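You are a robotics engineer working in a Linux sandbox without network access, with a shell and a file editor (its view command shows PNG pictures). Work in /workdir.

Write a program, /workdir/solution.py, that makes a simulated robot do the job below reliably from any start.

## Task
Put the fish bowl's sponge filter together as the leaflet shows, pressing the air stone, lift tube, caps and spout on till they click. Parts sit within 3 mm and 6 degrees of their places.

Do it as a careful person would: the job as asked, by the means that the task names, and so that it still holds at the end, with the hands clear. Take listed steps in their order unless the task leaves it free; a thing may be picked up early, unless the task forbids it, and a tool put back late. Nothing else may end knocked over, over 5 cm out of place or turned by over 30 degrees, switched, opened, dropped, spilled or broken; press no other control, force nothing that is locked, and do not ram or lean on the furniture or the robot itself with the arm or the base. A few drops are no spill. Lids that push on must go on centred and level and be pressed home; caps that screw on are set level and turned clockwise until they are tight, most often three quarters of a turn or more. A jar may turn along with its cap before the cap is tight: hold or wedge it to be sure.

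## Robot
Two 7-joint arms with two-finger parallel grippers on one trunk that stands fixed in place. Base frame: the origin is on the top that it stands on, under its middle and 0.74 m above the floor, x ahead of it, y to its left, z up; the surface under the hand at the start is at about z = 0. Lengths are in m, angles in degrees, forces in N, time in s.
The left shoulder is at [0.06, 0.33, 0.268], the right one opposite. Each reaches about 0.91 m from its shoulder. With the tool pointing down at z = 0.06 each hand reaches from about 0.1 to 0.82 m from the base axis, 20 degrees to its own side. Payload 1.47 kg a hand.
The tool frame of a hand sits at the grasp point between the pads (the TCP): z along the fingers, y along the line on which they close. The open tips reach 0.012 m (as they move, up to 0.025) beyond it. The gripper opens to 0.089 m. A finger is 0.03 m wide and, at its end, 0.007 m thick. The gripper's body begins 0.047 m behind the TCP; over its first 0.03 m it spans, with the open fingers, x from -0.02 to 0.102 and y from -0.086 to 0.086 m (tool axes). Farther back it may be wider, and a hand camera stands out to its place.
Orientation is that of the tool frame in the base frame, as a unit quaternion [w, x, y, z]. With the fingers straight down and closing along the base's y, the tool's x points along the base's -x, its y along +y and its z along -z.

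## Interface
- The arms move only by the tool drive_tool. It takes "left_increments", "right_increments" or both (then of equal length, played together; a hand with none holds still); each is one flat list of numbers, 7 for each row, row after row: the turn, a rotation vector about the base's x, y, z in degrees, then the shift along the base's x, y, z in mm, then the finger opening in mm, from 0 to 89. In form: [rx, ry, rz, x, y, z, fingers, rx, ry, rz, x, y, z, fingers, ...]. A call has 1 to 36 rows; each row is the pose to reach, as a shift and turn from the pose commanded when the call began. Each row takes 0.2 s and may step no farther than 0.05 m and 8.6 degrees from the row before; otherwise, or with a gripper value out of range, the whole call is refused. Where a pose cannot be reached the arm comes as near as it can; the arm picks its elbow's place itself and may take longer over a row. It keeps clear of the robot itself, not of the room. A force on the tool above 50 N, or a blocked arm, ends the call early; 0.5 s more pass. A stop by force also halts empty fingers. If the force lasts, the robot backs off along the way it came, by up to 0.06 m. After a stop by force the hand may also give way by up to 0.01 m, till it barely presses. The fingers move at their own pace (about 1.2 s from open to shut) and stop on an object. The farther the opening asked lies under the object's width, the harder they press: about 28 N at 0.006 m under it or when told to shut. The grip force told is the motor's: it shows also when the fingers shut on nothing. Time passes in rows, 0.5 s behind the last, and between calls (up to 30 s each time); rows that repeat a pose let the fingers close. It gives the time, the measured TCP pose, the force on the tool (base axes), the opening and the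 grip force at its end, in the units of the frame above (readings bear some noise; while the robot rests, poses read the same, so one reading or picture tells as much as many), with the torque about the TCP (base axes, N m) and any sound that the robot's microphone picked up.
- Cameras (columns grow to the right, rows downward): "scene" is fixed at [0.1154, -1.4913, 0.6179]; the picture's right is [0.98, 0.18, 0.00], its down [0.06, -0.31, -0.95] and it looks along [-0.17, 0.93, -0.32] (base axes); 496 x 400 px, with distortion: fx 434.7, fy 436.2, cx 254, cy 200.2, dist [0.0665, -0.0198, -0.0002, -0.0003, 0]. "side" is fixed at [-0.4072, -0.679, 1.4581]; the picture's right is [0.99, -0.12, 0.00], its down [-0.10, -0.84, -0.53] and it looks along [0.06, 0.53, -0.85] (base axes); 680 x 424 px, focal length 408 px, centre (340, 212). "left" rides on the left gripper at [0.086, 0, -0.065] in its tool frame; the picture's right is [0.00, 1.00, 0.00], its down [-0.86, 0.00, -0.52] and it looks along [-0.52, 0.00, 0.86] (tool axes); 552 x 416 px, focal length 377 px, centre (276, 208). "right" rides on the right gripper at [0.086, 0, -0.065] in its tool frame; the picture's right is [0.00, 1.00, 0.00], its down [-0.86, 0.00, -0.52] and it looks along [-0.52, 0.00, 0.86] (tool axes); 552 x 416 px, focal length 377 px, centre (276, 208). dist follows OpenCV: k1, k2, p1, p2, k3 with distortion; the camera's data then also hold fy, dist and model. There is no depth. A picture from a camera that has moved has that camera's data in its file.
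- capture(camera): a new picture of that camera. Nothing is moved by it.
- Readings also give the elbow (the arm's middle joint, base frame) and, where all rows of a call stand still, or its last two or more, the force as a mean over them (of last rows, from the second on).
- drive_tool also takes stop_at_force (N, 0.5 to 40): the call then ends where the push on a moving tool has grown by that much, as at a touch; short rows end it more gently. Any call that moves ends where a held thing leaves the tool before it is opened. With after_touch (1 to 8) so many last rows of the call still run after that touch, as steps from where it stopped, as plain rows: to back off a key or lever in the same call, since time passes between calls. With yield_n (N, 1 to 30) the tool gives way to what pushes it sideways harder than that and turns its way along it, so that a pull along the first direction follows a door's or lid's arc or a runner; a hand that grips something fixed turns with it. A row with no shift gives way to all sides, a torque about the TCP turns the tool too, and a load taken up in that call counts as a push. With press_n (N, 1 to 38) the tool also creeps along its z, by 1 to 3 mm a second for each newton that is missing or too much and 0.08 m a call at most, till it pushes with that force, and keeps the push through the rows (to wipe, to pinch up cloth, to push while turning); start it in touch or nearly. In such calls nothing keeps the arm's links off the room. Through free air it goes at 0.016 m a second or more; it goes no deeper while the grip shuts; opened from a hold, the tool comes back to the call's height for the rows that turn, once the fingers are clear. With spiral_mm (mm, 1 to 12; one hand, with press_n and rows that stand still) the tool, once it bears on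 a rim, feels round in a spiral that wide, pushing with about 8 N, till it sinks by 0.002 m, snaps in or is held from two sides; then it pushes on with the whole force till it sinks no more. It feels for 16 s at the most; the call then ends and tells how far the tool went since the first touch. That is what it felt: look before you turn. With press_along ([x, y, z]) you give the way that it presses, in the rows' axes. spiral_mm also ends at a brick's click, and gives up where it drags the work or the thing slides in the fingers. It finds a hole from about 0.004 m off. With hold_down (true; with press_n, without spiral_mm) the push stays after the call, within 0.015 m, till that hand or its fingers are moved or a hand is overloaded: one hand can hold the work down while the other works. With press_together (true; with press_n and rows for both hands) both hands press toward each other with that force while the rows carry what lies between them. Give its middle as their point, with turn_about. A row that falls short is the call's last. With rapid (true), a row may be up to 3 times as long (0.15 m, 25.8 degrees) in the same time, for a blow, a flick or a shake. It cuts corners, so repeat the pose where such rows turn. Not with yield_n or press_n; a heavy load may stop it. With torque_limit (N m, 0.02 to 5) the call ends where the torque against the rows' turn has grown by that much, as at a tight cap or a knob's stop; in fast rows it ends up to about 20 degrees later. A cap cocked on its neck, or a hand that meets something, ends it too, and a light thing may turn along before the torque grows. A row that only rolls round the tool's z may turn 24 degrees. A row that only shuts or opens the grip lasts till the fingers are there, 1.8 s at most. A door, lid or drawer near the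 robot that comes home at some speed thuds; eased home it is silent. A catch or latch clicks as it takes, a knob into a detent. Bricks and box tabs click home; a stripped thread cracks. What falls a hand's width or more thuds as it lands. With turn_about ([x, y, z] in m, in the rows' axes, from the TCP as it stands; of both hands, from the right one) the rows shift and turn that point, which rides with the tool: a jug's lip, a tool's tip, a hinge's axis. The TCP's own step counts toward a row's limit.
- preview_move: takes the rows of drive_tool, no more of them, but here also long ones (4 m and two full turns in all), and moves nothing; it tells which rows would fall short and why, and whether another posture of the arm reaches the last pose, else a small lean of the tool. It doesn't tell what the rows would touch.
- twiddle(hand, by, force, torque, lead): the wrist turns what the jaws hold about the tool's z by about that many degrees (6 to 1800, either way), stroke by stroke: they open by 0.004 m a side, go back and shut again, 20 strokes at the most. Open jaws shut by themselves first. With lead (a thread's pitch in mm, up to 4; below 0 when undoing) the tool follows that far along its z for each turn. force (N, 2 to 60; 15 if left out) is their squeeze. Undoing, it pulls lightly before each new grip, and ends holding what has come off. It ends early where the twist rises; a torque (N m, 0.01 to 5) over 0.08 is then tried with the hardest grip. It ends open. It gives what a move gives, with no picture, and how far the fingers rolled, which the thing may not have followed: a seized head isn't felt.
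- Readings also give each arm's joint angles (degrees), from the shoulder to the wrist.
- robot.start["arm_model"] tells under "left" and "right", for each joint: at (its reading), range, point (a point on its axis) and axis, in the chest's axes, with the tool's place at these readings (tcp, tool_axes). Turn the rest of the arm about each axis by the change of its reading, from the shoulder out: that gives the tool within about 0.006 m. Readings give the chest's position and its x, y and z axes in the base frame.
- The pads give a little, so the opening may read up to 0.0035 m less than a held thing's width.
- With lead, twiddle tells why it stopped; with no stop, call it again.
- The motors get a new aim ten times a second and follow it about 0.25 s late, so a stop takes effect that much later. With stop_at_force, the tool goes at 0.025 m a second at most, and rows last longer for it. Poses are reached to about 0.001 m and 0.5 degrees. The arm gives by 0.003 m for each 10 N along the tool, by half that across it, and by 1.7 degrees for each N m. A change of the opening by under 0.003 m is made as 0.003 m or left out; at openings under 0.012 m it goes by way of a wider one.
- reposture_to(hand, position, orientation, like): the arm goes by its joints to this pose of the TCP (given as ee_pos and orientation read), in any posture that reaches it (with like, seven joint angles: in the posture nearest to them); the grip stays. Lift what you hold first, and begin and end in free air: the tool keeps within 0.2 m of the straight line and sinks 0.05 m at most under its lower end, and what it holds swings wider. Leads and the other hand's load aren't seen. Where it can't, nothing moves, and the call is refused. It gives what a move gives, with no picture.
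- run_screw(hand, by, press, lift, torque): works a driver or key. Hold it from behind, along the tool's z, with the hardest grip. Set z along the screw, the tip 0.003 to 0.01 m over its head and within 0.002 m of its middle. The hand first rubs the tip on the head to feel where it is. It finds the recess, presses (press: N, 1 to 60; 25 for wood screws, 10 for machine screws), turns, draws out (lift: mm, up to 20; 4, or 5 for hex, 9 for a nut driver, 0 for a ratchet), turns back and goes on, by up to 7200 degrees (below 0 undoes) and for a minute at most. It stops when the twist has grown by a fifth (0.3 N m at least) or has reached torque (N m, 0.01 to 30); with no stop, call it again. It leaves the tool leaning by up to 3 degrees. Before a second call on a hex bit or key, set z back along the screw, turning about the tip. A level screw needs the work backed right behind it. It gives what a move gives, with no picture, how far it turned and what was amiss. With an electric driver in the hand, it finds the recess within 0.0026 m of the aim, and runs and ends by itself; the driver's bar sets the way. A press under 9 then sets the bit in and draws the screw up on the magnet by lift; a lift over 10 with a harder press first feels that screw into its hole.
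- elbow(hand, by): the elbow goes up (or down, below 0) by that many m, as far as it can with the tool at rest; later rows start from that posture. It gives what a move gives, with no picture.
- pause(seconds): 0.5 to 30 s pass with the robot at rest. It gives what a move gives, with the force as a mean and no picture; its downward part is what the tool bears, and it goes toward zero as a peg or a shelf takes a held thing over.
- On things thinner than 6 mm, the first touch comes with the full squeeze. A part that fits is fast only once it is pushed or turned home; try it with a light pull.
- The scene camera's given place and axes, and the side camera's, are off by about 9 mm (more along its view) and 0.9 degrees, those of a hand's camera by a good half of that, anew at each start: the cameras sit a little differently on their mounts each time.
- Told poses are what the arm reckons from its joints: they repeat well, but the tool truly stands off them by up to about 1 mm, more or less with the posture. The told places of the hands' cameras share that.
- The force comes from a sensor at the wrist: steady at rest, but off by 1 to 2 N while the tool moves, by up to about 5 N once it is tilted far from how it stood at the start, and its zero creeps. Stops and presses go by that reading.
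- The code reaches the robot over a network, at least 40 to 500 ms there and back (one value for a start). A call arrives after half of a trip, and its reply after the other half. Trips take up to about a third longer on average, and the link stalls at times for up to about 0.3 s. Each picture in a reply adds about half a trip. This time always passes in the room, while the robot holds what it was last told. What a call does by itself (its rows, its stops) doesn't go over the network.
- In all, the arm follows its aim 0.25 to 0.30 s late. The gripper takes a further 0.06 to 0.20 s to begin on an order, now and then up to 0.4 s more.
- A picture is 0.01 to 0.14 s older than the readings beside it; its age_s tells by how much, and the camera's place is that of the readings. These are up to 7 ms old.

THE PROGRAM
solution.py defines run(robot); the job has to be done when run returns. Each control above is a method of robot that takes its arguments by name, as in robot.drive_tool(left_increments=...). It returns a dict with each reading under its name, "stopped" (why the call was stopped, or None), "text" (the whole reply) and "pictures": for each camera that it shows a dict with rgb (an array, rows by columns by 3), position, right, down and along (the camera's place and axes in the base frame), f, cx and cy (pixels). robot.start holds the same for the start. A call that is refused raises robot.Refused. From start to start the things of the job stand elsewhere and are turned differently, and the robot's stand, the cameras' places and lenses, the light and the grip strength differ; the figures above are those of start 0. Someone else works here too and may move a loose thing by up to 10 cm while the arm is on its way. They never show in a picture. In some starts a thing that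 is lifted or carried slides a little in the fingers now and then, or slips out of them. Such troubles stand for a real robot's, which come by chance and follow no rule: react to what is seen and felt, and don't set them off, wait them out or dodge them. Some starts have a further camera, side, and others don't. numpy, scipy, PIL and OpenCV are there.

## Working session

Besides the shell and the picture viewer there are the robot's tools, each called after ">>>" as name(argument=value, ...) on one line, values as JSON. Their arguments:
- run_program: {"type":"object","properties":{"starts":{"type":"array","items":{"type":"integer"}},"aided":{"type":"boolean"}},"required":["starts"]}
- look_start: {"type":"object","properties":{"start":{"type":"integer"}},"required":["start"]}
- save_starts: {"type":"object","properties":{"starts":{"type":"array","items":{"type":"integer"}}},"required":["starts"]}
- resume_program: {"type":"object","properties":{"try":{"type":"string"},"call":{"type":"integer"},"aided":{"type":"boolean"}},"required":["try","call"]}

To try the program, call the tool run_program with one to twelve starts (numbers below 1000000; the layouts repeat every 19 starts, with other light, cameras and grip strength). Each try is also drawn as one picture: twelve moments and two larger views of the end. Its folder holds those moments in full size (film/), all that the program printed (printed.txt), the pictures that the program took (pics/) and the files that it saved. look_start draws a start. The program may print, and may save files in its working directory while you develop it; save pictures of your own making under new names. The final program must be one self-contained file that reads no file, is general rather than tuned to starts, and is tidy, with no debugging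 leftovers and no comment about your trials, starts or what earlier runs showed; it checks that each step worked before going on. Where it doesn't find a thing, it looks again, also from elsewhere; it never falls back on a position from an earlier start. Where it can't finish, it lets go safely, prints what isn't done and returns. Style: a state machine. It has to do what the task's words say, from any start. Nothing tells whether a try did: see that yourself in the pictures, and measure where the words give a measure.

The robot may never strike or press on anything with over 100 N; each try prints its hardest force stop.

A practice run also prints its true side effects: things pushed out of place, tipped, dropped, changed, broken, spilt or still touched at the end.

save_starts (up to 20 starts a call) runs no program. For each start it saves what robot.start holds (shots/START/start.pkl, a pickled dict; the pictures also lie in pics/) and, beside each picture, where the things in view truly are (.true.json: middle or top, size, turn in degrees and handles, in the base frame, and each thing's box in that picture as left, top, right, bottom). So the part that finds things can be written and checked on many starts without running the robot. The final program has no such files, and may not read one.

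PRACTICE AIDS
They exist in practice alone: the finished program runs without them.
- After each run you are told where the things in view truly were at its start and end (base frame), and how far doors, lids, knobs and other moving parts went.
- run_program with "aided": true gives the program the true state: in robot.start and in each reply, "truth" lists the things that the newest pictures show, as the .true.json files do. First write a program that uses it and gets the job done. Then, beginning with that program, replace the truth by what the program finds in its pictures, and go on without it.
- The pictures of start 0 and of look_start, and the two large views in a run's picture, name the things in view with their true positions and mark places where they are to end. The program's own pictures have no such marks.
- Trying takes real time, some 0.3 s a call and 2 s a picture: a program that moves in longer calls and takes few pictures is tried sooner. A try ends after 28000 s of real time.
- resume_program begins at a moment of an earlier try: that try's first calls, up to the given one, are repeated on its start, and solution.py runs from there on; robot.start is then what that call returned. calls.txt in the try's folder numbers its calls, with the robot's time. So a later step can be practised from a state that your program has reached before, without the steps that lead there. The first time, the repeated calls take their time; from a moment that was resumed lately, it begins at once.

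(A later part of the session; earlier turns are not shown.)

```bash
cd /workdir && cat src/p0_geometry.py src/p1_motion.py
```

```text
"""Puts the fish bowl's sponge filter together, as a state machine.

The hand cameras find the parts by colour and measure them by their outlines. Each part is
gripped, stood up or laid anew where its lie needs that, led onto its seat by feel, pressed till
it clicks and then checked in a picture. Lengths are in metres and angles in degrees; the sizes
of shapes are written in millimetres.
"""
import itertools
from dataclasses import dataclass, field, replace
from enum import Enum, auto
from functools import cached_property, lru_cache

import cv2
import numpy as np
from scipy.spatial import ConvexHull
from scipy.spatial.transform import Rotation

MM = 0.001
X, Y, Z = np.eye(3)
TOOL_DOWN = np.diag([-1.0, 1.0, -1.0])


class Trouble(Exception):
    """A step did not go as planned."""


class NoWay(Trouble):
    """An arm can't get to a pose; it has touched nothing."""


# ---------------------------------------------------------------- geometry

def norm(v):
    return float(np.linalg.norm(v))


def unit(v):
    return np.asarray(v, float) / max(norm(v), 1e-12)


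def level(v):
    return np.array([v[0], v[1], 0.0])


def heading(v):
    return float(np.degrees(np.arctan2(v[1], v[0])))


def toward(degrees):
    return np.array([np.cos(np.radians(degrees)), np.sin(np.radians(degrees)), 0.0])


def wrap(degrees):
    return (degrees + 180) % 360 - 180


def angle(a, b):
    return float(np.degrees(np.arccos(np.clip(unit(a) @ unit(b), -1, 1))))


def turn(vector):
    """The rotation matrix of a rotation vector."""
    return cv2.Rodrigues(np.radians(np.asarray(vector, float)))[0]


def turn_vector(matrix):
    return Rotation.from_matrix(matrix).as_rotvec(degrees=True)


def swing(a, b):
    """The rotation vector of the shortest turn from direction a to direction b."""
    return unit(np.cross(a, b)) * angle(a, b)


class Pose:
    def __init__(self, position=(0, 0, 0), axes=np.eye(3)):
        self.p = np.array(position, float)
        self.R = np.array(axes, float)

    def __matmul__(self, other):
        if isinstance(other, Pose):
            return Pose(self.R @ other.p + self.p, self.R @ other.R)
        return np.asarray(other) @ self.R.T + self.p

    @property
    def axis(self):
        return self.R[:, 2]

    def inverse(self):
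        return Pose(-self.R.T @ self.p, self.R.T)

    def shifted(self, shift):
        return Pose(self.p + shift, self.R)

    def turned(self, vector, about):
        matrix = turn(vector)
        return Pose(about + matrix @ (self.p - about), matrix @ self.R)

    def is_near(self, other, distance, degrees):
        return norm(self.p - other.p) < distance and norm(turn_vector(self.R @ other.R.T)) < degrees

    def blend(self, other, share):
        vector = turn_vector(other.R @ self.R.T)
        return Pose(self.p + share * (other.p - self.p), turn(share * vector) @ self.R)


class Solid:
    """A convex body, kept as its corners and as the planes of its faces."""

    def __init__(self, corners):
        self.corners = np.asarray(corners, float)
        self.planes = np.unique(ConvexHull(self.corners).equations.round(6), axis=0)
        self.middle = self.corners.mean(0)
        self.radius = np.linalg.norm(self.corners - self.middle, axis=1).max()

    def crossing(self, origins, directions):
        """Where lines enter and leave the body, as multiples of their directions."""
        room = -(origins @ self.planes[:, :3].T + self.planes[:, 3])
        speed = directions @ self.planes[:, :3].T
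        speed = np.where(np.abs(speed) < 1e-9, 1e-9, speed)
        steps = room / speed
        return (np.where(speed < 0, steps, -np.inf).max(-1),
                np.where(speed > 0, steps, np.inf).min(-1))

    def skin(self, spacing):
        """Points all over the body's surface."""
        low, high = self.corners.min(0), self.corners.max(0)
        ticks = [np.linspace(a + 1e-5, b - 1e-5, int((b - a) / spacing) + 2) for a, b in zip(low, high)]
        points = []
        for k, direction in enumerate(np.eye(3)):
            grid = np.array(list(itertools.product(*ticks[:k], [0.0], *ticks[k + 1:])))
            enter, leave = self.crossing(grid, direction)
            hit = enter < leave
            points += [grid[hit] + steps[hit, None] * direction for steps in (enter, leave)]
        return np.vstack(points)


def circle(radius, height, count=32):
    angles = np.arange(count) * 2 * np.pi / count
    return np.c_[radius * np.cos(angles), radius * np.sin(angles), np.full(count, float(height))] * MM


def drum(*rings, frame=Pose()):
    """A round body from its rings (radius, height)."""
    return Solid(frame @ np.vstack([circle(1.003 * r, z) for r, z in rings]))


def block(xs, ys, zs):
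    return Solid(np.array(list(itertools.product(xs, ys, zs))) * MM)


def prism(outline, axis, ends):
    """A flat outline, drawn out along an axis."""
    return Solid(np.array([np.insert(corner, axis, end) for corner in outline for end in ends]) * MM)


def sideways(height):
    """The frame of a pipe that points along x at this height."""
    return Pose([0, 0, height * MM], turn(90 * Y))


# ---------------------------------------------------------------- the kit

@dataclass(eq=False)
class Kind:
    """A sort of thing. Its z runs up its axis, from the end that is lowest once it is fitted.

    Rims are edges on its end faces, the socket is the radius of the hole in its lower end, and
    the bite is how far down from its upper end the fingers take it.
    """
    name: str
    colour: str
    solids: list
    radius: float = 0.0
    length: float = 0.0
    rims: list = field(default_factory=list)
    socket: float = 0.0
    bite: float = 0.0
    squeeze: float = 0.007
    stands: bool = True
    clicks: bool = False

    def __post_init__(self):
        self.corners = np.vstack([solid.corners for solid in self.solids])
        self.middle = self.length / 2 * Z

    def pinched(self, width, closing):
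        """The shape between fingers that close along one of its axes; sponges give."""
        if self not in SPONGES:
            return self
        scale = np.where(np.abs(closing) > 0.7, np.minimum(1, (width + MM) / np.ptp(self.corners, axis=0)), 1)
        shift = self.middle * (1 - scale)
        return replace(self, solids=[Solid(solid.corners * scale + shift) for solid in self.solids],
                       rims=[rim * scale + shift for rim in self.rims])


@dataclass(eq=False)
class Thing:
    kind: Kind
    pose: Pose

    @property
    def middle(self):
        return self.pose @ self.kind.middle

    @property
    def corners(self):
        return self.pose @ self.kind.corners

    @property
    def tilt(self):
        return angle(self.pose.axis, Z)

    def flipped(self):
        """The same thing, end for end."""
        return Thing(self.kind, self.pose.turned(180 * self.pose.R[:, 0], self.middle))


def sponge(name, colour):
    return Kind(name, colour, [drum((21, 0), (22.5, 1.5), (22.5, 29.5), (21, 31))], 0.0225, 0.031,
                rims=[circle(7.3, 31), circle(7.3, 0)], bite=0.014, squeeze=0.012)


BOARD_TOP = 0.009
HOLE_Y = 0.034
NOZZLE_LENGTH, NOZZLE_HEIGHT, NOZZLE_RADIUS = 0.030, 0.018, 0.0065
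SPOUT_ROLL = 77.5
FOOT = Kind("foot", "dark",
            [block((-32, 32), (-57, 57), (0, 24)), drum((5.9, 24), (5.9, 31.5)),
             drum((2, 31.5), (2, 38)), drum((2.2, 32), (2.2, 44), frame=sideways(12))],
            0.032, 0.024,
            rims=[circle(7.1, 24) + side * HOLE_Y * Y for side in (-1, 1)]
            + [np.array(list(itertools.product((-32, 32), (-57, 57), [24]))) * MM])
STONE = Kind("air stone", "pale", [drum((5, 0), (5, 21.5), (4, 22.5))], 0.005, 0.0225,
             socket=0.0022, bite=0.013, stands=False, clicks=True)
LIFT = Kind("lift tube", "clear", [drum((9.2, 8), (9.2, 98)), drum((9.5, 0), (9.5, 8))], 0.0092, 0.098,
            bite=0.03, stands=False, clicks=True)
STRAINER = Kind("strainer tube", "green",
                [drum((7, 20), (7, 91)), drum((9.5, 18), (9.5, 20)), drum((6.7, 0), (6.7, 18))], 0.007, 0.091,
                bite=0.03, stands=False)
COARSE = sponge("coarse sponge", "dark")
FINE = sponge("fine sponge", "blue")
CAP = Kind("cap", "dark", [drum((13.4, 0), (13.4, 11.3), (11.7, 13))], 0.0134, 0.013,
           rims=[circle(13.4, 11.3), circle(7.1, 0)], socket=0.007, bite=0.0115, clicks=True)
SPOUT = Kind("spout", "green",
             [drum((12.8, 0), (12.8, 26.2), (11, 28)), drum((6.5, 11), (6.5, 30), frame=sideways(18))],
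             0.0128, 0.028, rims=[circle(9.2, 0)], socket=0.009, bite=0.022, clicks=True)
TUBES = (LIFT, STRAINER)
SPONGES = (COARSE, FINE)

BOARD = Kind("board", "board", [block((-110, 110), (-260, 260), (0, 9))])
RACK = Kind("rack", "board", [block((-52, 52), (-17, 17), (0, 18))])
PEG = Kind("peg", "board", [drum((7, 0), (7, 15))])
MAT = Kind("mat", "mat", [block((-110, 110), (0, 500), (0, 9))])
LEAFLET = Kind("leaflet", "paper", [prism([(-2, 0), (191, 265), (191, 0)], 1, (-210, 210))])
OTHER_LEAFLET = Kind("other leaflet", "paper", [prism([(0, 0), (193, 265), (193, 0)], 1, (0, 600))])
OTHER_KIT = Kind("other kit", "mat", [prism([(20, 0), (20, 46), (130, 46), (130, 0)], 0, (-110, 110)),
                                      prism([(130, 0), (130, 60), (200, 220), (500, 220), (500, 0)], 0, (-120, 120))])
MAST = Kind("mast", "dark", [drum((68, 0), (68, 1000))])
ARM_BASE = Kind("arm base", "paper", [drum((70, 0), (70, 1000))])


@dataclass(eq=False)
class Seat:
    """A part's place, with the heights over the foot's underside where it ends and where it goes on."""
    kind: Kind
    side: int
    height: float
    entry: float
    goes_on: Kind
    part: Thing = None

    @property
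    def depth(self):
        return self.entry - self.height

    @property
    def hover(self):
        """The height over its place at which the part leaves the seat in view."""
        return self.depth + 2 * self.kind.radius + 0.006

    def pose(self, foot):
        """The part's x, which is the spout's nozzle, points away from the foot's air inlet."""
        return foot.pose @ Pose([0, self.side * HOLE_Y, self.height], turn(180 * Z))


def leaflet_steps():
    pairs = [(STRAINER, 0.006, 0.024, FOOT), (COARSE, 0.026, 0.097, STRAINER),
             (FINE, 0.057, 0.097, STRAINER), (CAP, 0.089, 0.097, STRAINER)]
    return ([Seat(STONE, 0, 0.032, 0.038, FOOT), Seat(LIFT, 0, 0.024, 0.0545, FOOT)]
            + [Seat(kind, side, *rest) for kind, *rest in pairs for side in (1, -1)]
            + [Seat(SPOUT, 0, 0.114, 0.122, LIFT)])


# ---------------------------------------------------------------- the gripper's shape

def tip_reach(width):
    """How far the finger tips stand out beyond the TCP at this opening."""
    return float(np.sqrt(0.055 ** 2 - (width / 2 - 0.008935) ** 2) - 0.030039)


@lru_cache(maxsize=None)
def finger_solids(width_mm):
    """Each finger's pad, plate and backing."""
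    tip, half = tip_reach(width_mm * MM) / MM, width_mm / 2
    layers = [([(15, -42), (15, -3.7), (12.5, -1.2)], 0, 2), ([(14, -42), (14, -0.8)], 2, 8),
              ([(7, -44), (7, -12.5)], 2, 14.6)]
    return [prism([(front * x, tip + z) for x, z in outline for front in (-1, 1)], 1,
                  (side * (half + inner), side * (half + outer)))
            for outline, inner, outer in layers for side in (-1, 1)]


@lru_cache(maxsize=None)
def link_solids(width_mm):
    tip, half = tip_reach(width_mm * MM) / MM, width_mm / 2
    outline = [(0, -42), (16, -42), (46, -70), (46, -88), (0, -88)]
    return [prism([(side * (half + y), tip + z) for y, z in outline], 0, (-15, 15)) for side in (-1, 1)]


@lru_cache(maxsize=None)
def body_skin():
    body = [block((-24, 24), (-55, 55), (-75, -42)), block((-39, 39), (-55, 55), (-150, -70)),
            block((30, 112), (-17, 17), (-100, -56)), drum((50, -290), (50, -150))]
    return np.vstack([solid.skin(0.012) for solid in body])


@lru_cache(maxsize=None)
def finger_skin(width_mm):
    """Points all over the fingers, in the tool's frame."""
    return np.vstack([solid.skin(0.007) for solid in finger_solids(width_mm)])


@lru_cache(maxsize=None)
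def tip_skin(width_mm):
    """A few points that outline the finger tips."""
    tip = tip_reach(width_mm * MM) / MM
    section = [(x, y, -0.8) for x in (-14, -7, 0, 7, 14) for y in (0, 4, 8)]
    section += [(x, y, -12.5) for x, y in ((-15, 0), (-14, 8), (-7, 14.6), (7, 14.6), (14, 8), (15, 0))]
    return np.array([(x, side * (width_mm / 2 + y), tip + z) for x, y, z in section for side in (-1, 1)]) * MM


@lru_cache(maxsize=None)
def bulk_skin(width_mm):
    """Points all over the rest of the hand."""
    return np.vstack([solid.skin(0.01) for solid in link_solids(width_mm)] + [body_skin()])


@lru_cache(maxsize=None)
def kind_skin(kind):
    return np.vstack([solid.skin(0.005) for solid in kind.solids])


class Relief:
    """A map of how high things stand on the table."""
    CELL = 0.002
    CORNER = np.array([-0.2, -0.9])
    SHAPE = (550, 900)

    def __init__(self, things, ground=None):
        self.heights = np.zeros(self.SHAPE, np.float32) if ground is None else ground.copy()
        self.charts = {}
        for thing in things:
            for solid in thing.kind.solids:
                self.add(solid, thing.pose)

    @classmethod
    def cells(cls, points):
        index = np.rint((points[..., :2] - cls.CORNER) / cls.CELL).astype(int)
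        return np.clip(index[..., 0], 0, cls.SHAPE[0] - 1), np.clip(index[..., 1], 0, cls.SHAPE[1] - 1)

    @classmethod
    def places(cls, rows, columns):
        return np.stack([cls.CORNER[0] + rows * cls.CELL, cls.CORNER[1] + columns * cls.CELL,
                         np.zeros(np.shape(rows))], -1)

    def add(self, solid, pose):
        rows, columns = self.cells(pose @ solid.corners)
        window = np.s_[rows.min():rows.max() + 1, columns.min():columns.max() + 1]
        back = pose.inverse()
        enter, leave = solid.crossing(back @ self.places(*np.mgrid[window]), back.R @ Z)
        self.heights[window] = np.maximum(self.heights[window], np.where(enter < leave, leave, 0))

    def grown(self, margin):
        """The greatest height within a margin round each cell."""
        size = 2 * int(round(margin / self.CELL)) + 1
        if size not in self.charts:
            disc = cv2.getStructuringElement(cv2.MORPH_ELLIPSE, (size, size))
            self.charts[size] = cv2.dilate(self.heights, disc)
        return self.charts[size]

    def gaps(self, points, margins):
        """How far a set of points, or each of several, stays above all that is within each margin."""
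        cells = self.cells(points)
        return [(points[..., 2] - self.grown(margin)[cells]).min(-1) for margin in margins]

    def gap(self, points, margin=0.0):
        return float(self.gaps(points, [margin])[0])


# ---------------------------------------------------------------- the arms

class Chain:
    """An arm's joints, to tell which poses it takes with its elbow up."""

    def __init__(self, model, chest):
< truncated lines 406-445 >
...ints[3] - 160) / 10 + max(0, 30 - joints[5]) / 8
                + max(0, joints[5] - 125) / 15 + max(0, abs(joints[4]) - 60) / 25
                + max(0, abs(joints[6]) - 135) / 20)

    def forearm_gap(self, joints, relief):
        points = self.forward(joints)[1]
        line = points[5] + np.linspace(0, 0.5, 4)[:, None] * (points[3] - points[5])
        return relief.gap(line, 0.05) - 0.075


class Rig:
    """The robot with its newest readings and the sounds that it has heard."""

    def __init__(self, robot):
        self.robot = robot
        self.readings = dict(robot.start)
        self.sounds = []

    def call(self, control, **arguments):
        try:
            reply = getattr(self.robot, control)(**arguments)
        except self.robot.Refused as refusal:
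            raise Trouble(f"{control} was refused: {refusal}") from refusal
        if control not in ("capture", "preview_move"):
            self.readings.update(reply)
        if reply.get("heard"):
            self.sounds.append(str(reply["heard"]))
        return reply

    def clicks(self):
        return sum("snap" in sound or "click" in sound for sound in self.sounds)


def lean_and_yaw(axes):
    """Splits a tool's orientation into a lean from straight down and a turn about the vertical."""
    lean = swing(-Z, axes[:, 2])
    return lean, heading((turn(-lean) @ axes @ TOOL_DOWN)[:, 0])


def tool_axes(yaw, lean=(0, 0, 0)):
    return turn(lean) @ turn(yaw * Z) @ TOOL_DOWN


def spaced(path, step, degrees=7.5, ease=True):
    """Rows along a path of poses that keep to a step and, if eased, start and end slowly."""
    lengths = [max(norm(b.p - a.p) / step, norm(turn_vector(b.R @ a.R.T)) / degrees, 1e-9)
               for a, b in zip(path, path[1:])]
    marks = np.r_[0, np.cumsum(lengths)]
    count = int(np.ceil(marks[-1] - 1e-6))
    speeds = np.r_[0.3, 0.7, np.ones(max(0, count - 2)), 0.7, 0.3] if ease else np.ones(count)
    rows = []
    for mark in np.cumsum(speeds) / speeds.sum() * marks[-1]:
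        k = min(np.searchsorted(marks, mark, "right"), len(lengths)) - 1
        rows.append(path[k].blend(path[k + 1], min(1.0, (mark - marks[k]) / lengths[k])))
    return rows


class Hand:
    """One arm with its gripper and its camera."""
    OPEN = 0.088
    MARGINS = (0.014, 0.006)
    CEILING = 0.42

    def __init__(self, rig, name):
        start = rig.robot.start
        self.rig, self.name = rig, name
        self.chain = Chain(start["arm_model"][name],
                           Pose(start["chest position"], np.array(start["chest axes"], float).T))
        self.side = float(np.sign(self.chain.shoulder[1]))
        self.told_mount = self.pose.inverse() @ camera_pose(start["pictures"][name])
        self.mount = self.told_mount
        self.calibrated = False
        self.tint = None
        self.opening = self.OPEN
        self.load = None
        self.trail, self.barred = [], []

    def reading(self, key):
        return self.rig.readings[f"{self.name}_{key}"]

    @property
    def pose(self):
        w, x, y, z = self.reading("orientation")
        return Pose(self.reading("ee_pos"), Rotation.from_quat([x, y, z, w]).as_matrix())

    @property
    def joints(self):
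        return np.array(self.reading("joint angles"), float)

    @property
    def width(self):
        return float(self.reading("gripper_width"))

    @property
    def force(self):
        return np.array(self.reading("force"), float)

    @property
    def is_propped(self):
        """Whether something between the fingers pushes back."""
        return self.width > self.opening + 0.0025 or self.reading("grasp_force") > 1.0

    def skin(self, opening=None):
        """Points all over the hand and what it holds, in the tool's frame."""
        width = round((self.width if opening is None else opening) / MM)
        load = [self.load.pose @ kind_skin(self.load.kind)] if self.load else []
        return np.vstack([finger_skin(width), bulk_skin(width)] + load)

    def increments(self, rows, origin):
        """Rows in the robot's form; their turns run on past half a circle."""
        values, last = [], np.zeros(3)
        for row in rows:
            vector = turn_vector(row.R @ origin.R.T)
            last = min(vector, vector - 360 * unit(vector), key=lambda v: norm(v - last))
            values += [*last, *(row.p - origin.p) / MM, self.opening / MM]
        return {f"{self.name}_increments": [float(value) for value in values]}

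    def drive(self, rows, **options):
        """Plays poses, reckoned from the measured one. Tells whether all of them were reached."""
        origin = self.pose
        while rows:
            batch = list(itertools.takewhile(lambda row: norm(turn_vector(row.R @ origin.R.T)) < 150, rows[:36]))
            reply = self.rig.call("drive_tool", **self.increments(batch, origin), **options)
            if reply["stopped"] or "out of reach" in reply["text"]:
                return False
            origin, rows = batch[-1], rows[len(batch):]
        return True

    def preview(self, rows):
        """What the robot foresees for the rows."""
        picks = np.unique(np.linspace(0, len(rows) - 1, 36).round().astype(int))
        try:
            return self.rig.call("preview_move", **self.increments([rows[k] for k in picks], self.pose))["text"]
        except Trouble:
            return "they fall short"

    def can_follow(self, rows):
        return "fall short" not in self.preview(rows)

    def move(self, goal, step=0.02, **options):
        """A straight move."""
        guarded = "stop_at_force" in options
        return self.drive(spaced([self.pose, goal], step, ease=not guarded), **options)

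    def settle(self, goal, point=(0, 0, 0.02), tolerance=(0.0005, 0.0005, 0.0007)):
        """Takes out what is left between the measured pose and the goal, at a point in the tool's frame."""
        for _ in range(3):
            pose = self.pose
            miss, askew = goal @ point - pose @ point, norm(turn_vector(goal.R @ pose.R.T)) > 1.0
            if norm(miss / tolerance) < 1 and not askew:
                return
            end = goal if askew else pose.shifted(miss)
            self.drive(spaced([pose, end], 0.005, ease=False) + [end])

    def feel(self, goal, slow_end, force=3.0):
        """Goes straight to a pose, slowly over the last stretch. Tells whether it got there untouched."""
        start = self.pose
        brake = start.blend(goal, max(0.0, 1 - slow_end / max(norm(goal.p - start.p), 1e-6)))
        rows = spaced([start, brake], 0.004, 2, ease=False) + spaced([brake, goal], 0.001, 1, ease=False)
        return self.drive(rows, stop_at_force=force)

    def sink(self, way, slow_end, force):
        return self.feel(self.pose.shifted(-way * Z), slow_end, force)

    def spiral(self, force):
        """Feels round on a rim till what the hand holds sinks in."""
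        self.drive([self.pose] * 2, press_n=force, spiral_mm=4, press_along=[0, 0, -1])

    def press(self, way, most, unloaded):
        """Pushes down in small steps till a click, keeping the push straight although the arm gives."""
        line, clicks = self.pose, self.rig.clicks()
        outward = unit(level(line.p - self.chain.shoulder))
        for _ in range(30):
            pose, force = self.pose, self.force - unloaded
            if self.rig.clicks() > clicks or force[2] > most or pose.p[2] < line.p[2] - way:
                return
            aside = 0.5 * level(line.p - pose.p) + 0.00015 * level(force) - 0.0006 * outward * (force[2] > 2)
            if not self.drive([Pose(pose.p + aside - 0.0015 * Z, line.R)] * 2):
                return

    def relax(self, unloaded):
        """Gives way till nothing pushes on the tool."""
        for _ in range(6):
            force = self.force - unloaded
            if norm(force) < 2.0:
                return
            outward = unit(level(self.pose.p - self.chain.shoulder))
            self.drive([self.pose.shifted(0.00015 * force + force[2] * (0.00025 * Z + 0.00018 * outward))] * 2)

    def fingers(self, opening):
        self.opening = float(np.clip(opening, 0, self.OPEN))
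        self.drive([self.pose] * 3)

    def grip(self, opening):
        """Closes the fingers and waits till they are still; a sponge swings between them at first."""
        self.fingers(opening)
        for _ in range(4):
            width = self.width
            self.rig.call("pause", seconds=1.0)
            if abs(self.width - width) < 0.0006:
                return

    def between(self, a, b, share):
        """A point on the way from a to b: straight, or round the arm's own base if that is near."""
        base = level(self.chain.shoulder)
        point = a + share * (b - a)
        least = min(0.36, (1 - share) * norm(level(a) - base) + share * norm(level(b) - base))
        return point + unit(level(point) - base) * max(0, least - norm(level(point) - base))

    def routes(self, goal, joints):
        """Paths to a pose, the wrist turning the way that it has room for."""
        start = self.pose
        (lean0, yaw0), (lean1, yaw1) = lean_and_yaw(start.R), lean_and_yaw(goal.R)
        bearing = heading(goal.p - self.chain.shoulder) - heading(start.p - self.chain.shoulder)
        roll = (joints[6] - self.joints[6]) * self.side + wrap(bearing)
        sweep = roll + wrap(yaw1 - yaw0 - roll)
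        middle = (start.p + goal.p) / 2
        open_air = np.array([0.3, np.clip(middle[1] * self.side, -0.1, 0.1) * self.side, middle[2]])
        for stops in ([(start.p, 0), (goal.p, 1)],
                      [(start.p, 0), (open_air, 0.5), (goal.p, 1)],
                      [(start.p, 0), (open_air, 0), (open_air, 1), (goal.p, 1)]):
            path = []
            for (a, share_a), (b, share_b) in zip(stops, stops[1:]):
                count = 2 + int(max(norm(b - a) / 0.01, abs(sweep * (share_b - share_a)) / 5,
                                    norm(lean1 - lean0) / 3))
                for k in np.linspace(0, 1, count):
                    share = share_a + k * (share_b - share_a)
                    path.append(Pose(self.between(a, b, k),
                                     tool_axes(yaw0 + share * sweep, lean0 + share * (lean1 - lean0))))
            yield path

    def raised(self, path, relief):
        """The path, lifted over all that stands under it; None where it can't be."""
        skin = np.vstack([self.skin(), self.skin(self.opening)[::3]])
        ceiling = max(self.CEILING, path[0].p[2], path[-1].p[2]) + 0.001
        options = np.array([pose.p[2] + np.maximum(0, self.MARGINS[0] - np.array(relief.gaps(pose @ skin, self.MARGINS)))
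                            for pose in path])
        needed = np.where(options < ceiling, options, -1).max(1)
        if needed.min() < 0:
            return None
        needed = cv2.dilate(needed[:, None], np.ones((5, 1)))[:, 0]
        heights = np.minimum(np.maximum.accumulate(needed), np.maximum.accumulate(needed[::-1])[::-1])
        return [path[0]] + [pose.shifted((z - pose.p[2]) * Z) for pose, z in zip(path, heights)] + [path[-1]]

    def travel(self, goal, relief):
        """Goes to a pose in free air, over the top of all that is in the way."""
        joints = self.chain.solve(goal)
        if joints is not None:
            if self.load is None and self.contorted():
                self.unwind(goal, relief)
            for remedy in (self.retrace, self.unwind, None):
                if any(self.follow(route, relief) for route in self.routes(goal, joints)):
                    return
                if remedy is None or "no clear posture" in self.preview([goal]):
                    break
                remedy(goal, relief)
        self.barred.append(goal)
        raise NoWay(f"the {self.name} arm finds no way there")

    def follow(self, path, relief):
        """Drives along a path, lifted as far as it has to be, if the arm can do that."""
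        path = self.raised(path, relief)
        if path is None:
            return False
        rows = spaced(path, 0.04 if self.load is None else 0.025)
        if not self.can_follow(rows):
            return False
        if not self.drive(rows + rows[-1:]):
            raise Trouble(f"the {self.name} arm was stopped on its way")
        self.trail = rows[::-1][:14]
        return True

    def retrace(self, goal, relief):
        """Backs out of a tight place along the way that led there."""
        if self.trail and norm(self.trail[0].p - self.pose.p) < 0.05:
            rows = spaced([self.pose] + self.trail, 0.02)
            if all(relief.gap(row @ self.skin(), 0.004) > 0.004 for row in rows[3:]) and self.can_follow(rows):
                self.drive(rows)
        self.trail = []

    def contorted(self):
        """Whether the elbow has drifted far aside, or a joint close to its end."""
        joints, upright = self.joints, self.chain.solve(self.pose)
        if upright is None or np.abs(joints[[0, 2, 4]]).max() > 140:
            return upright is not None
        return norm(self.chain.forward(joints)[1][3] - self.chain.forward(upright)[1][3]) > 0.17

    def unwind(self, goal, relief):
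        """Rises into the open and takes a fresh posture there, turned like the goal."""
        start = self.pose
        spot = np.array([0.3, 0.08 * self.side, 0.33])
        for axes, height in itertools.product((start.R, tool_axes(lean_and_yaw(start.R)[1])), (0.33, start.p[2])):
            turned = [start.blend(Pose(level(spot) + height * Z, axes), k) for k in np.linspace(0, 1, 30)]
            path = [Pose(self.between(start.p, turned[-1].p, k / 29), pose.R) for k, pose in enumerate(turned)]
            if self.follow(path + [Pose(spot, axes)], relief):
                break
        if self.pose.p[2] < 0.28:
            raise Trouble(f"the {self.name} arm can't get into the open")
        for yaw in (lean_and_yaw(goal.R)[1], 90 * self.side):
            fresh = Pose(spot, tool_axes(yaw))
            joints = self.chain.solve(fresh)
            if joints is not None:
                x, y, z, w = Rotation.from_matrix(fresh.R).as_quat()
                self.rig.call("reposture_to", hand=self.name, position=spot.tolist(),
                              orientation=[float(v) for v in (w, x, y, z)], like=joints.tolist())
                return

    @property
    def parking(self):
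        return Pose(level(self.chain.shoulder) + [0.08, 0.46 * self.side, 0.34], tool_axes(-120 * self.side))

    def view_pose(self, target, distance, bearing, slant):
        """The tool's pose that has the camera look at a target from a bearing, slanted from above."""
        along = -(np.sin(np.radians(slant)) * toward(bearing) + np.cos(np.radians(slant)) * Z)
        right = toward(bearing - 90)
        camera = Pose(target - distance * along, np.c_[right, np.cross(along, right), along])
        return camera @ self.mount.inverse()

    def look(self):
        return View(self.rig.call("capture", camera=self.name)["pictures"][self.name], self)
```

```bash
cd /workdir && cat src/p5_job.py | sed -n 1,340p
```

```text
# ---------------------------------------------------------------- the job

class State(Enum):
    SURVEY = auto()
    CALIBRATE = auto()
    SORT_OUT = auto()
    CHOOSE = auto()
    SEARCH = auto()
    INSPECT = auto()
    PLAN = auto()
    NUDGE = auto()
    PICK = auto()
    SET_DOWN = auto()
    ALIGN = auto()
    THREAD = auto()
    TRUE_UP = auto()
    PRESS = auto()
    CHECK = auto()
    PUSH = auto()
    TWIST = auto()
    REVIEW = auto()
    RECOVER = auto()
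    GIVE_UP = auto()
    DONE = auto()


class Hunch:
    """Where a seat may lie beside its measured place. Each try that misses makes a patch less likely."""
    OFFSETS = np.stack(np.mgrid[-20:21, -20:21], -1) * 0.0002

    def __init__(self):
        self.odds = (1 + ((self.OFFSETS / [0.0022, 0.0018]) ** 2).sum(-1)) ** -3

    def best(self):
        return self.OFFSETS.reshape(-1, 2)[cv2.GaussianBlur(self.odds, (0, 0), 2.5).argmax()]

    def missed(self, offset):
        self.odds *= 1 - 0.85 * np.exp(-(np.linalg.norm(self.OFFSETS - offset, axis=-1) / 0.00075) ** 4)


class Job:
    """The state machine: each state is the method of its name, which returns the next state."""
    MOST_SETBACKS = 40
    MOST_STEPS = 600
    HARDEST_PUSH = 46.0

    def __init__(self, robot):
        self.rig = Rig(robot)
        self.hands = [Hand(self.rig, "right"), Hand(self.rig, "left")]
        self.hand = self.hands[1]
        self.bench = Bench(self.hands)
        self.seats = leaflet_steps()
        self.overview = []
        self.seat = self.part = self.course = self.target = self.unloaded = self.hunch = None
        self.shunned, self.flaws = [], []
        self.lay_anew = self.at_seat = False
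        self.setbacks = self.searches = self.tries = self.pushes = self.twists = self.lays = self.clicks = 0

    def run(self, state=State.SURVEY):
        for step in itertools.count():
            if state is State.DONE:
                return
            if self.setbacks > self.MOST_SETBACKS or step > self.MOST_STEPS:
                state = State.GIVE_UP
            try:
                state = getattr(self, state.name.lower())()
            except Exception as trouble:
                print(f"{state.name.lower()}: {trouble}")
                self.setbacks += 1
                state = State.RECOVER

    # ---- helpers

    @property
    def clicked(self):
        return self.rig.clicks() > self.clicks

    def planner(self):
        return Planner(self.bench, self.hands, self.hand, self.part, self.shunned, self.lays)

    def use(self, hand):
        """Lets one arm work; the other waits at its side."""
        if hand is not self.hand:
            self.hand.travel(self.hand.parking, self.bench.airspace())
            self.hand = hand

    def go(self, tool):
        self.hand.travel(tool, self.bench.airspace())

    def hover(self, tool):
        self.go(tool)
        self.hand.settle(tool)

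    def glance(self, tools):
        """A picture from the first of the poses that the arm gets to, in a list that is empty if there is none."""
        if self.hand.load is None:
            self.hand.opening = Hand.OPEN
        for tool in tools[:3]:
            try:
                self.go(tool)
            except NoWay:
                continue
            return [self.hand.look()]
        return []

    def glance_from(self, target, bearing, slants, distances, leeway=50):
        """A picture of a place from about this bearing, in a list that is empty if there is no such view."""
        bearings = bearing + np.linspace(-leeway, leeway, 7)
        options = self.planner().viewpoints(self.hand, target, bearings, slants, distances)
        options.sort(key=lambda option: option[0] + abs(option[1] - bearing) / 40)
        return self.glance([tool for _, _, tool in options])

    def view_pairs(self, target, distances, slants):
        """The arm that has it easier to see a place from two sides, with its first and its second poses."""
        planner, pairs = self.planner(), []
        for hand in [self.hand] + [hand for hand in self.hands if hand is not self.hand and not self.hand.load]:
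            options = planner.viewpoints(hand, target, range(10 * (self.setbacks % 3), 360, 30), slants, distances)
            facing = lean_and_yaw(hand.pose.R)[1] + 180
            pairs += [(a[0] + b[0] + max(0, 110 - abs(wrap(a[1] - b[1]))) / 25 + 2.5 * (hand is not self.hand)
                       + (abs(wrap(a[1] - facing)) + abs(wrap(a[1] - b[1]))) / 600, hand, a[2], b[2])
                      for a, b in itertools.product(options, repeat=2)]
            if pairs and min(pair[0] for pair in pairs) < 2.5:
                break
        pairs.sort(key=lambda pair: pair[0])
        hand = pairs[0][1] if pairs else self.hand
        return hand, [list(dict.fromkeys(pair[k] for pair in pairs if pair[1] is hand)) for k in (2, 3)]

    def look_round(self, target, distances=(0.19, 0.23, 0.28), slants=(31, 18)):
        """Two pictures of a place from well apart."""
        for farther in (0, 0.04, 0.08):
            hand, choices = self.view_pairs(target, np.add(distances, farther), slants)
            self.use(hand)
            views = [view for tools in choices for view in self.glance(tools)]
            if len(views) == 2:
                return views
        raise Trouble("no camera gets a view of that place")

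    def wanted(self):
        return [seat.kind for seat in self.seats if seat.part is None]

    def withdraw(self, distance):
        hand = self.hand
        if not hand.move(hand.pose.shifted(distance * way_out(hand.pose)), 0.008):
            raise Trouble("the hand was stopped as it rose")

    def let_go(self):
        """Opens the fingers. Returns the part where it then is."""
        hand = self.hand
        part = Thing(hand.load.kind, hand.pose @ hand.load.pose)
        hand.fingers(self.course.grasp.width + RELEASE)
        hand.load = None
        return part

    # ---- finding things

    def survey(self):
        """Pictures of the whole workplace from high up."""
        self.use(self.hands[0])
        self.overview = []
        for camera_y, y in ((-0.2, -0.22), (0.0, 0.02), (0.17, 0.26)):
            target = np.array([0.32 + 0.015 * (self.setbacks % 3), y, 0])
            sway = np.degrees(np.arctan2(y - camera_y, 0.46))
            self.overview += self.glance([self.hand.view_pose(target, distance, 0, 0).turned(sway * X, target)
                                          for distance in (0.46, 0.42)])
        if all(hand.calibrated for hand in self.hands):
            return State.SORT_OUT
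        self.bench.find_furniture(self.overview)
        self.bench.find_foot(self.overview)
        return State.CALIBRATE

    def calibrate(self):
        """Finds how each camera really sits on its hand, from the foot and the fingers."""
        bench = self.bench
        for hand in [hand for hand in self.hands if not hand.calibrated]:
            self.use(hand)
            top = level(bench.foot.middle) + 0.033 * Z
            leeway = min(90, 45 + 15 * self.setbacks)
            views = [view for bearing in (0, 70, 150)
                     for view in self.glance_from(top, -hand.side * bearing, (31, 20), (0.21, 0.25, 0.29), leeway)]
            views += self.glance_from(top, 90 * hand.side, (20, 10), (0.3, 0.33, 0.26), leeway)
            if len(views) < 3:
                raise Trouble("the foot can't be viewed from enough sides")
            if hand.tint is None:
                hand.tint = views[-1].board_tint(bench.board)
            foot = resting(FOOT, turn(heading(bench.foot.pose.R[:, 0]) * Z), bench.foot.middle, bench.ground)
            if fit([foot], views, [], spread_of([0.02, 0.02, 0], [0, 0, 5]), WIDE_RADII, calibrate=True) < 0.55:
                hand.mount = hand.told_mount
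                raise Trouble(f"the {hand.name} camera's pictures don't agree")
            bench.foot, hand.calibrated = foot, True
            bench.face_inlet(views)
        bench.find_furniture(self.overview)
        return State.SORT_OUT

    def sort_out(self):
        """Finds the filter and the parts that are still to be fitted in the overview."""
        bench = self.bench
        bench.loose, self.part = [], None
        if bench.sorted_out:
            bench.find_assembly(self.overview)
        bench.find_loose(self.overview, self.wanted())
        if not bench.sorted_out:
            bench.note_holders()
        bench.sorted_out = True
        return State.CHOOSE

    def choose(self):
        """The leaflet's next step, and a part for it."""
        seat = next((seat for seat in self.seats if seat.part is None), None)
        if seat is None:
            return State.REVIEW
        if seat is not self.seat:
            self.seat, self.shunned, self.lays, self.searches = seat, [], 0, 0
        parts = [thing for thing in self.bench.loose if thing.kind is seat.kind]
        if not parts:
            return State.SEARCH
        place = seat.pose(self.bench.foot).p
        self.part = min(parts, key=lambda part: norm(part.middle - place) + 0.3 * sum(
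            norm(tool.p - part.middle) < 0.05 for tool in self.shunned))
        return State.INSPECT

    def search(self):
        """Looks for a missing part from other sides and from closer by."""
        self.searches += 1
        self.part = None
        if self.searches > 3:
            return State.GIVE_UP
        bench = self.bench
        for x, y in ((0, 0), (0, -0.2), (0, 0.22), (-0.12, 0), (0.1, -0.3), (-0.1, -0.3), (0.1, 0.25)):
            place = level(bench.foot.middle) + [x, y, 0] + 0.03 * toward(120 * self.searches)
            try:
                views = self.look_round(place, (0.32, 0.36), (25, 12))
            except Trouble:
                continue
            bench.find_loose(views, self.wanted())
            if bench.count(self.seat.kind):
                return State.CHOOSE
        return State.SURVEY

    def inspect(self):
        """Measures how the part lies and finds the end that has the socket."""
        bench, part, kind = self.bench, self.part, self.part.kind
        views = self.look_round(part.middle + 0.03 * Z * (kind in TUBES and part.tilt < 45))
        others = bench.things(but=part)
        found, worth = locate(kind, part.middle, views, others, bench.ground, NEAR_RADII, [part])
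        if worth < 0.45:
            bench.let_downs.append(part)
            raise Trouble(f"the {kind.name} is not where it was seen")
        part.pose, self.lay_anew = found.pose, False
        if kind.socket:
            if 60 < part.tilt < 120:
                for side in (-1, 1):
                    views += self.glance_from(part.middle, heading(side * part.pose.axis), (55, 43, 31),
                                              (0.17, 0.2, 0.23), 30)
                fit([part], views[-2:], others, spread_of([0.003, 0.003, 0.001], [3, 3, 15]), NEAR_RADII)
            lower, upper = (0.2 if value is None else value
                            for value in (hollowness(part, views[-2:]), hollowness(part.flipped(), views[-2:])))
            self.lay_anew = kind is STONE and abs(lower - upper) < 0.15 and self.lays < 2
            if upper > lower + 0.15 * (kind is SPOUT):
                part.pose = part.flipped().pose
                fit([part], views[-2:], others, spread_of([0.004, 0.004, 0.001], [3, 3, 10]), NEAR_RADII)
        elif kind in SPONGES and part.tilt > 90:
            part.pose = part.flipped().pose
        bench.follow_board(views)
        bench.settle(part)
        return State.PLAN

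    def plan(self):
        self.course = self.planner().plan(self.seat, self.lay_anew)
        return State.PICK if self.course else State.NUDGE

    # ---- handling

    def nudge(self):
        """Pushes a part that can't be gripped where it lies a little way along the ground."""
        self.setbacks += 1
        hand, start, shift = self.planner().nudge()
        if hand is None:
            self.shunned = []
            raise Trouble(f"the fingers can't get at the {self.part.kind.name}")
        self.use(hand)
        self.shunned.append(start)
        hand.opening = 0.0
        self.hover(start.shifted(0.04 * Z))
        if hand.feel(start, 0.006):
            hand.feel(start.shifted(shift), 0.0, 4)
            self.part.pose = self.part.pose.shifted(level(hand.pose.p - start.p))
        hand.move(hand.pose.shifted(-0.003 * unit(shift)))
        self.withdraw(0.05)
        return State.INSPECT

    def pick(self):
        """Hovers over the part, looks again, feels its way down and grips."""
        bench, part, grasp, kind = self.bench, self.part, self.course.grasp, self.part.kind
        self.use(self.course.hand)
        hand, rise = self.hand, 0.03 + kind.bite
        self.shunned.append(grasp.tool)
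        hand.opening = grasp.opening
        self.go(grasp.tool.shifted(rise * way_out(grasp.tool)))
        view, others, before = hand.look(), bench.things(but=part), part.pose
        turns = 12 * (kind is SPOUT or part.tilt > 45)
        support = fit([part], [view], others, spread_of([0.004, 0.004, 0.0004], [0, 0, turns]), NEAR_RADII)
        if support < 0.3 or Patch(kind, part.middle, [view], others).overlap(part) < 0.45:
            raise Trouble(f"the {kind.name} is no longer under the hand")
        tool = part.pose @ before.inverse() @ grasp.tool
        gripped = tool @ grasp.held.pose
        if not tool.is_near(grasp.tool, 0.006, 10):
            self.shunned.pop()
            return State.INSPECT
        out = way_out(tool)
        hand.settle(tool.shifted(rise * out))
        room = bench.ground.gap(tool @ finger_skin(round(grasp.opening / MM)))
        sounding = room < 0.003
        touched = not hand.feel(tool.shifted(-0.004 * sounding * out), 0.012 if sounding else 0.004)
        miss = (hand.pose.p - tool.p) @ out
        if miss > 0.003:
            self.withdraw(rise - miss)
            raise Trouble(f"the fingers met something on their way round the {kind.name}")
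        if touched and sounding:
            tool = tool.shifted((miss + min(room, 0.0008)) * out)
            gripped = gripped.shifted((miss + room) * out)
        hand.settle(tool)
        hand.grip(grasp.width - kind.squeeze)
        if hand.width > grasp.width + 0.003 or not (hand.is_propped if kind in SPONGES
                                                    else hand.width > grasp.width - 0.004):
            width = hand.width
            hand.fingers(grasp.opening)
            self.withdraw(rise)
            raise Trouble(f"the grip on the {kind.name} is {width / MM:.0f} mm wide")
        held = hand.pose.inverse() @ gripped
        hand.load = Thing(kind, Pose(held.p * [1, 0, 1] + grasp.held.pose.p * Y, grasp.held.pose.R))
        bench.loose.remove(part)
        self.part, self.tries, self.hunch = None, 0, Hunch()
        self.shunned.pop()
        self.withdraw(rise)
        return State.ALIGN if self.course.goal.seat else State.SET_DOWN

    def measure_load(self, view):
        """Finds how the part sits between the fingers now; it may have slid or tipped. Tells how surely."""
        hand, others, held = self.hand, self.bench.things(), view.carried[0]
        kind, gripped, best, found = hand.load.kind, held.pose, 0.35, held.pose
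```

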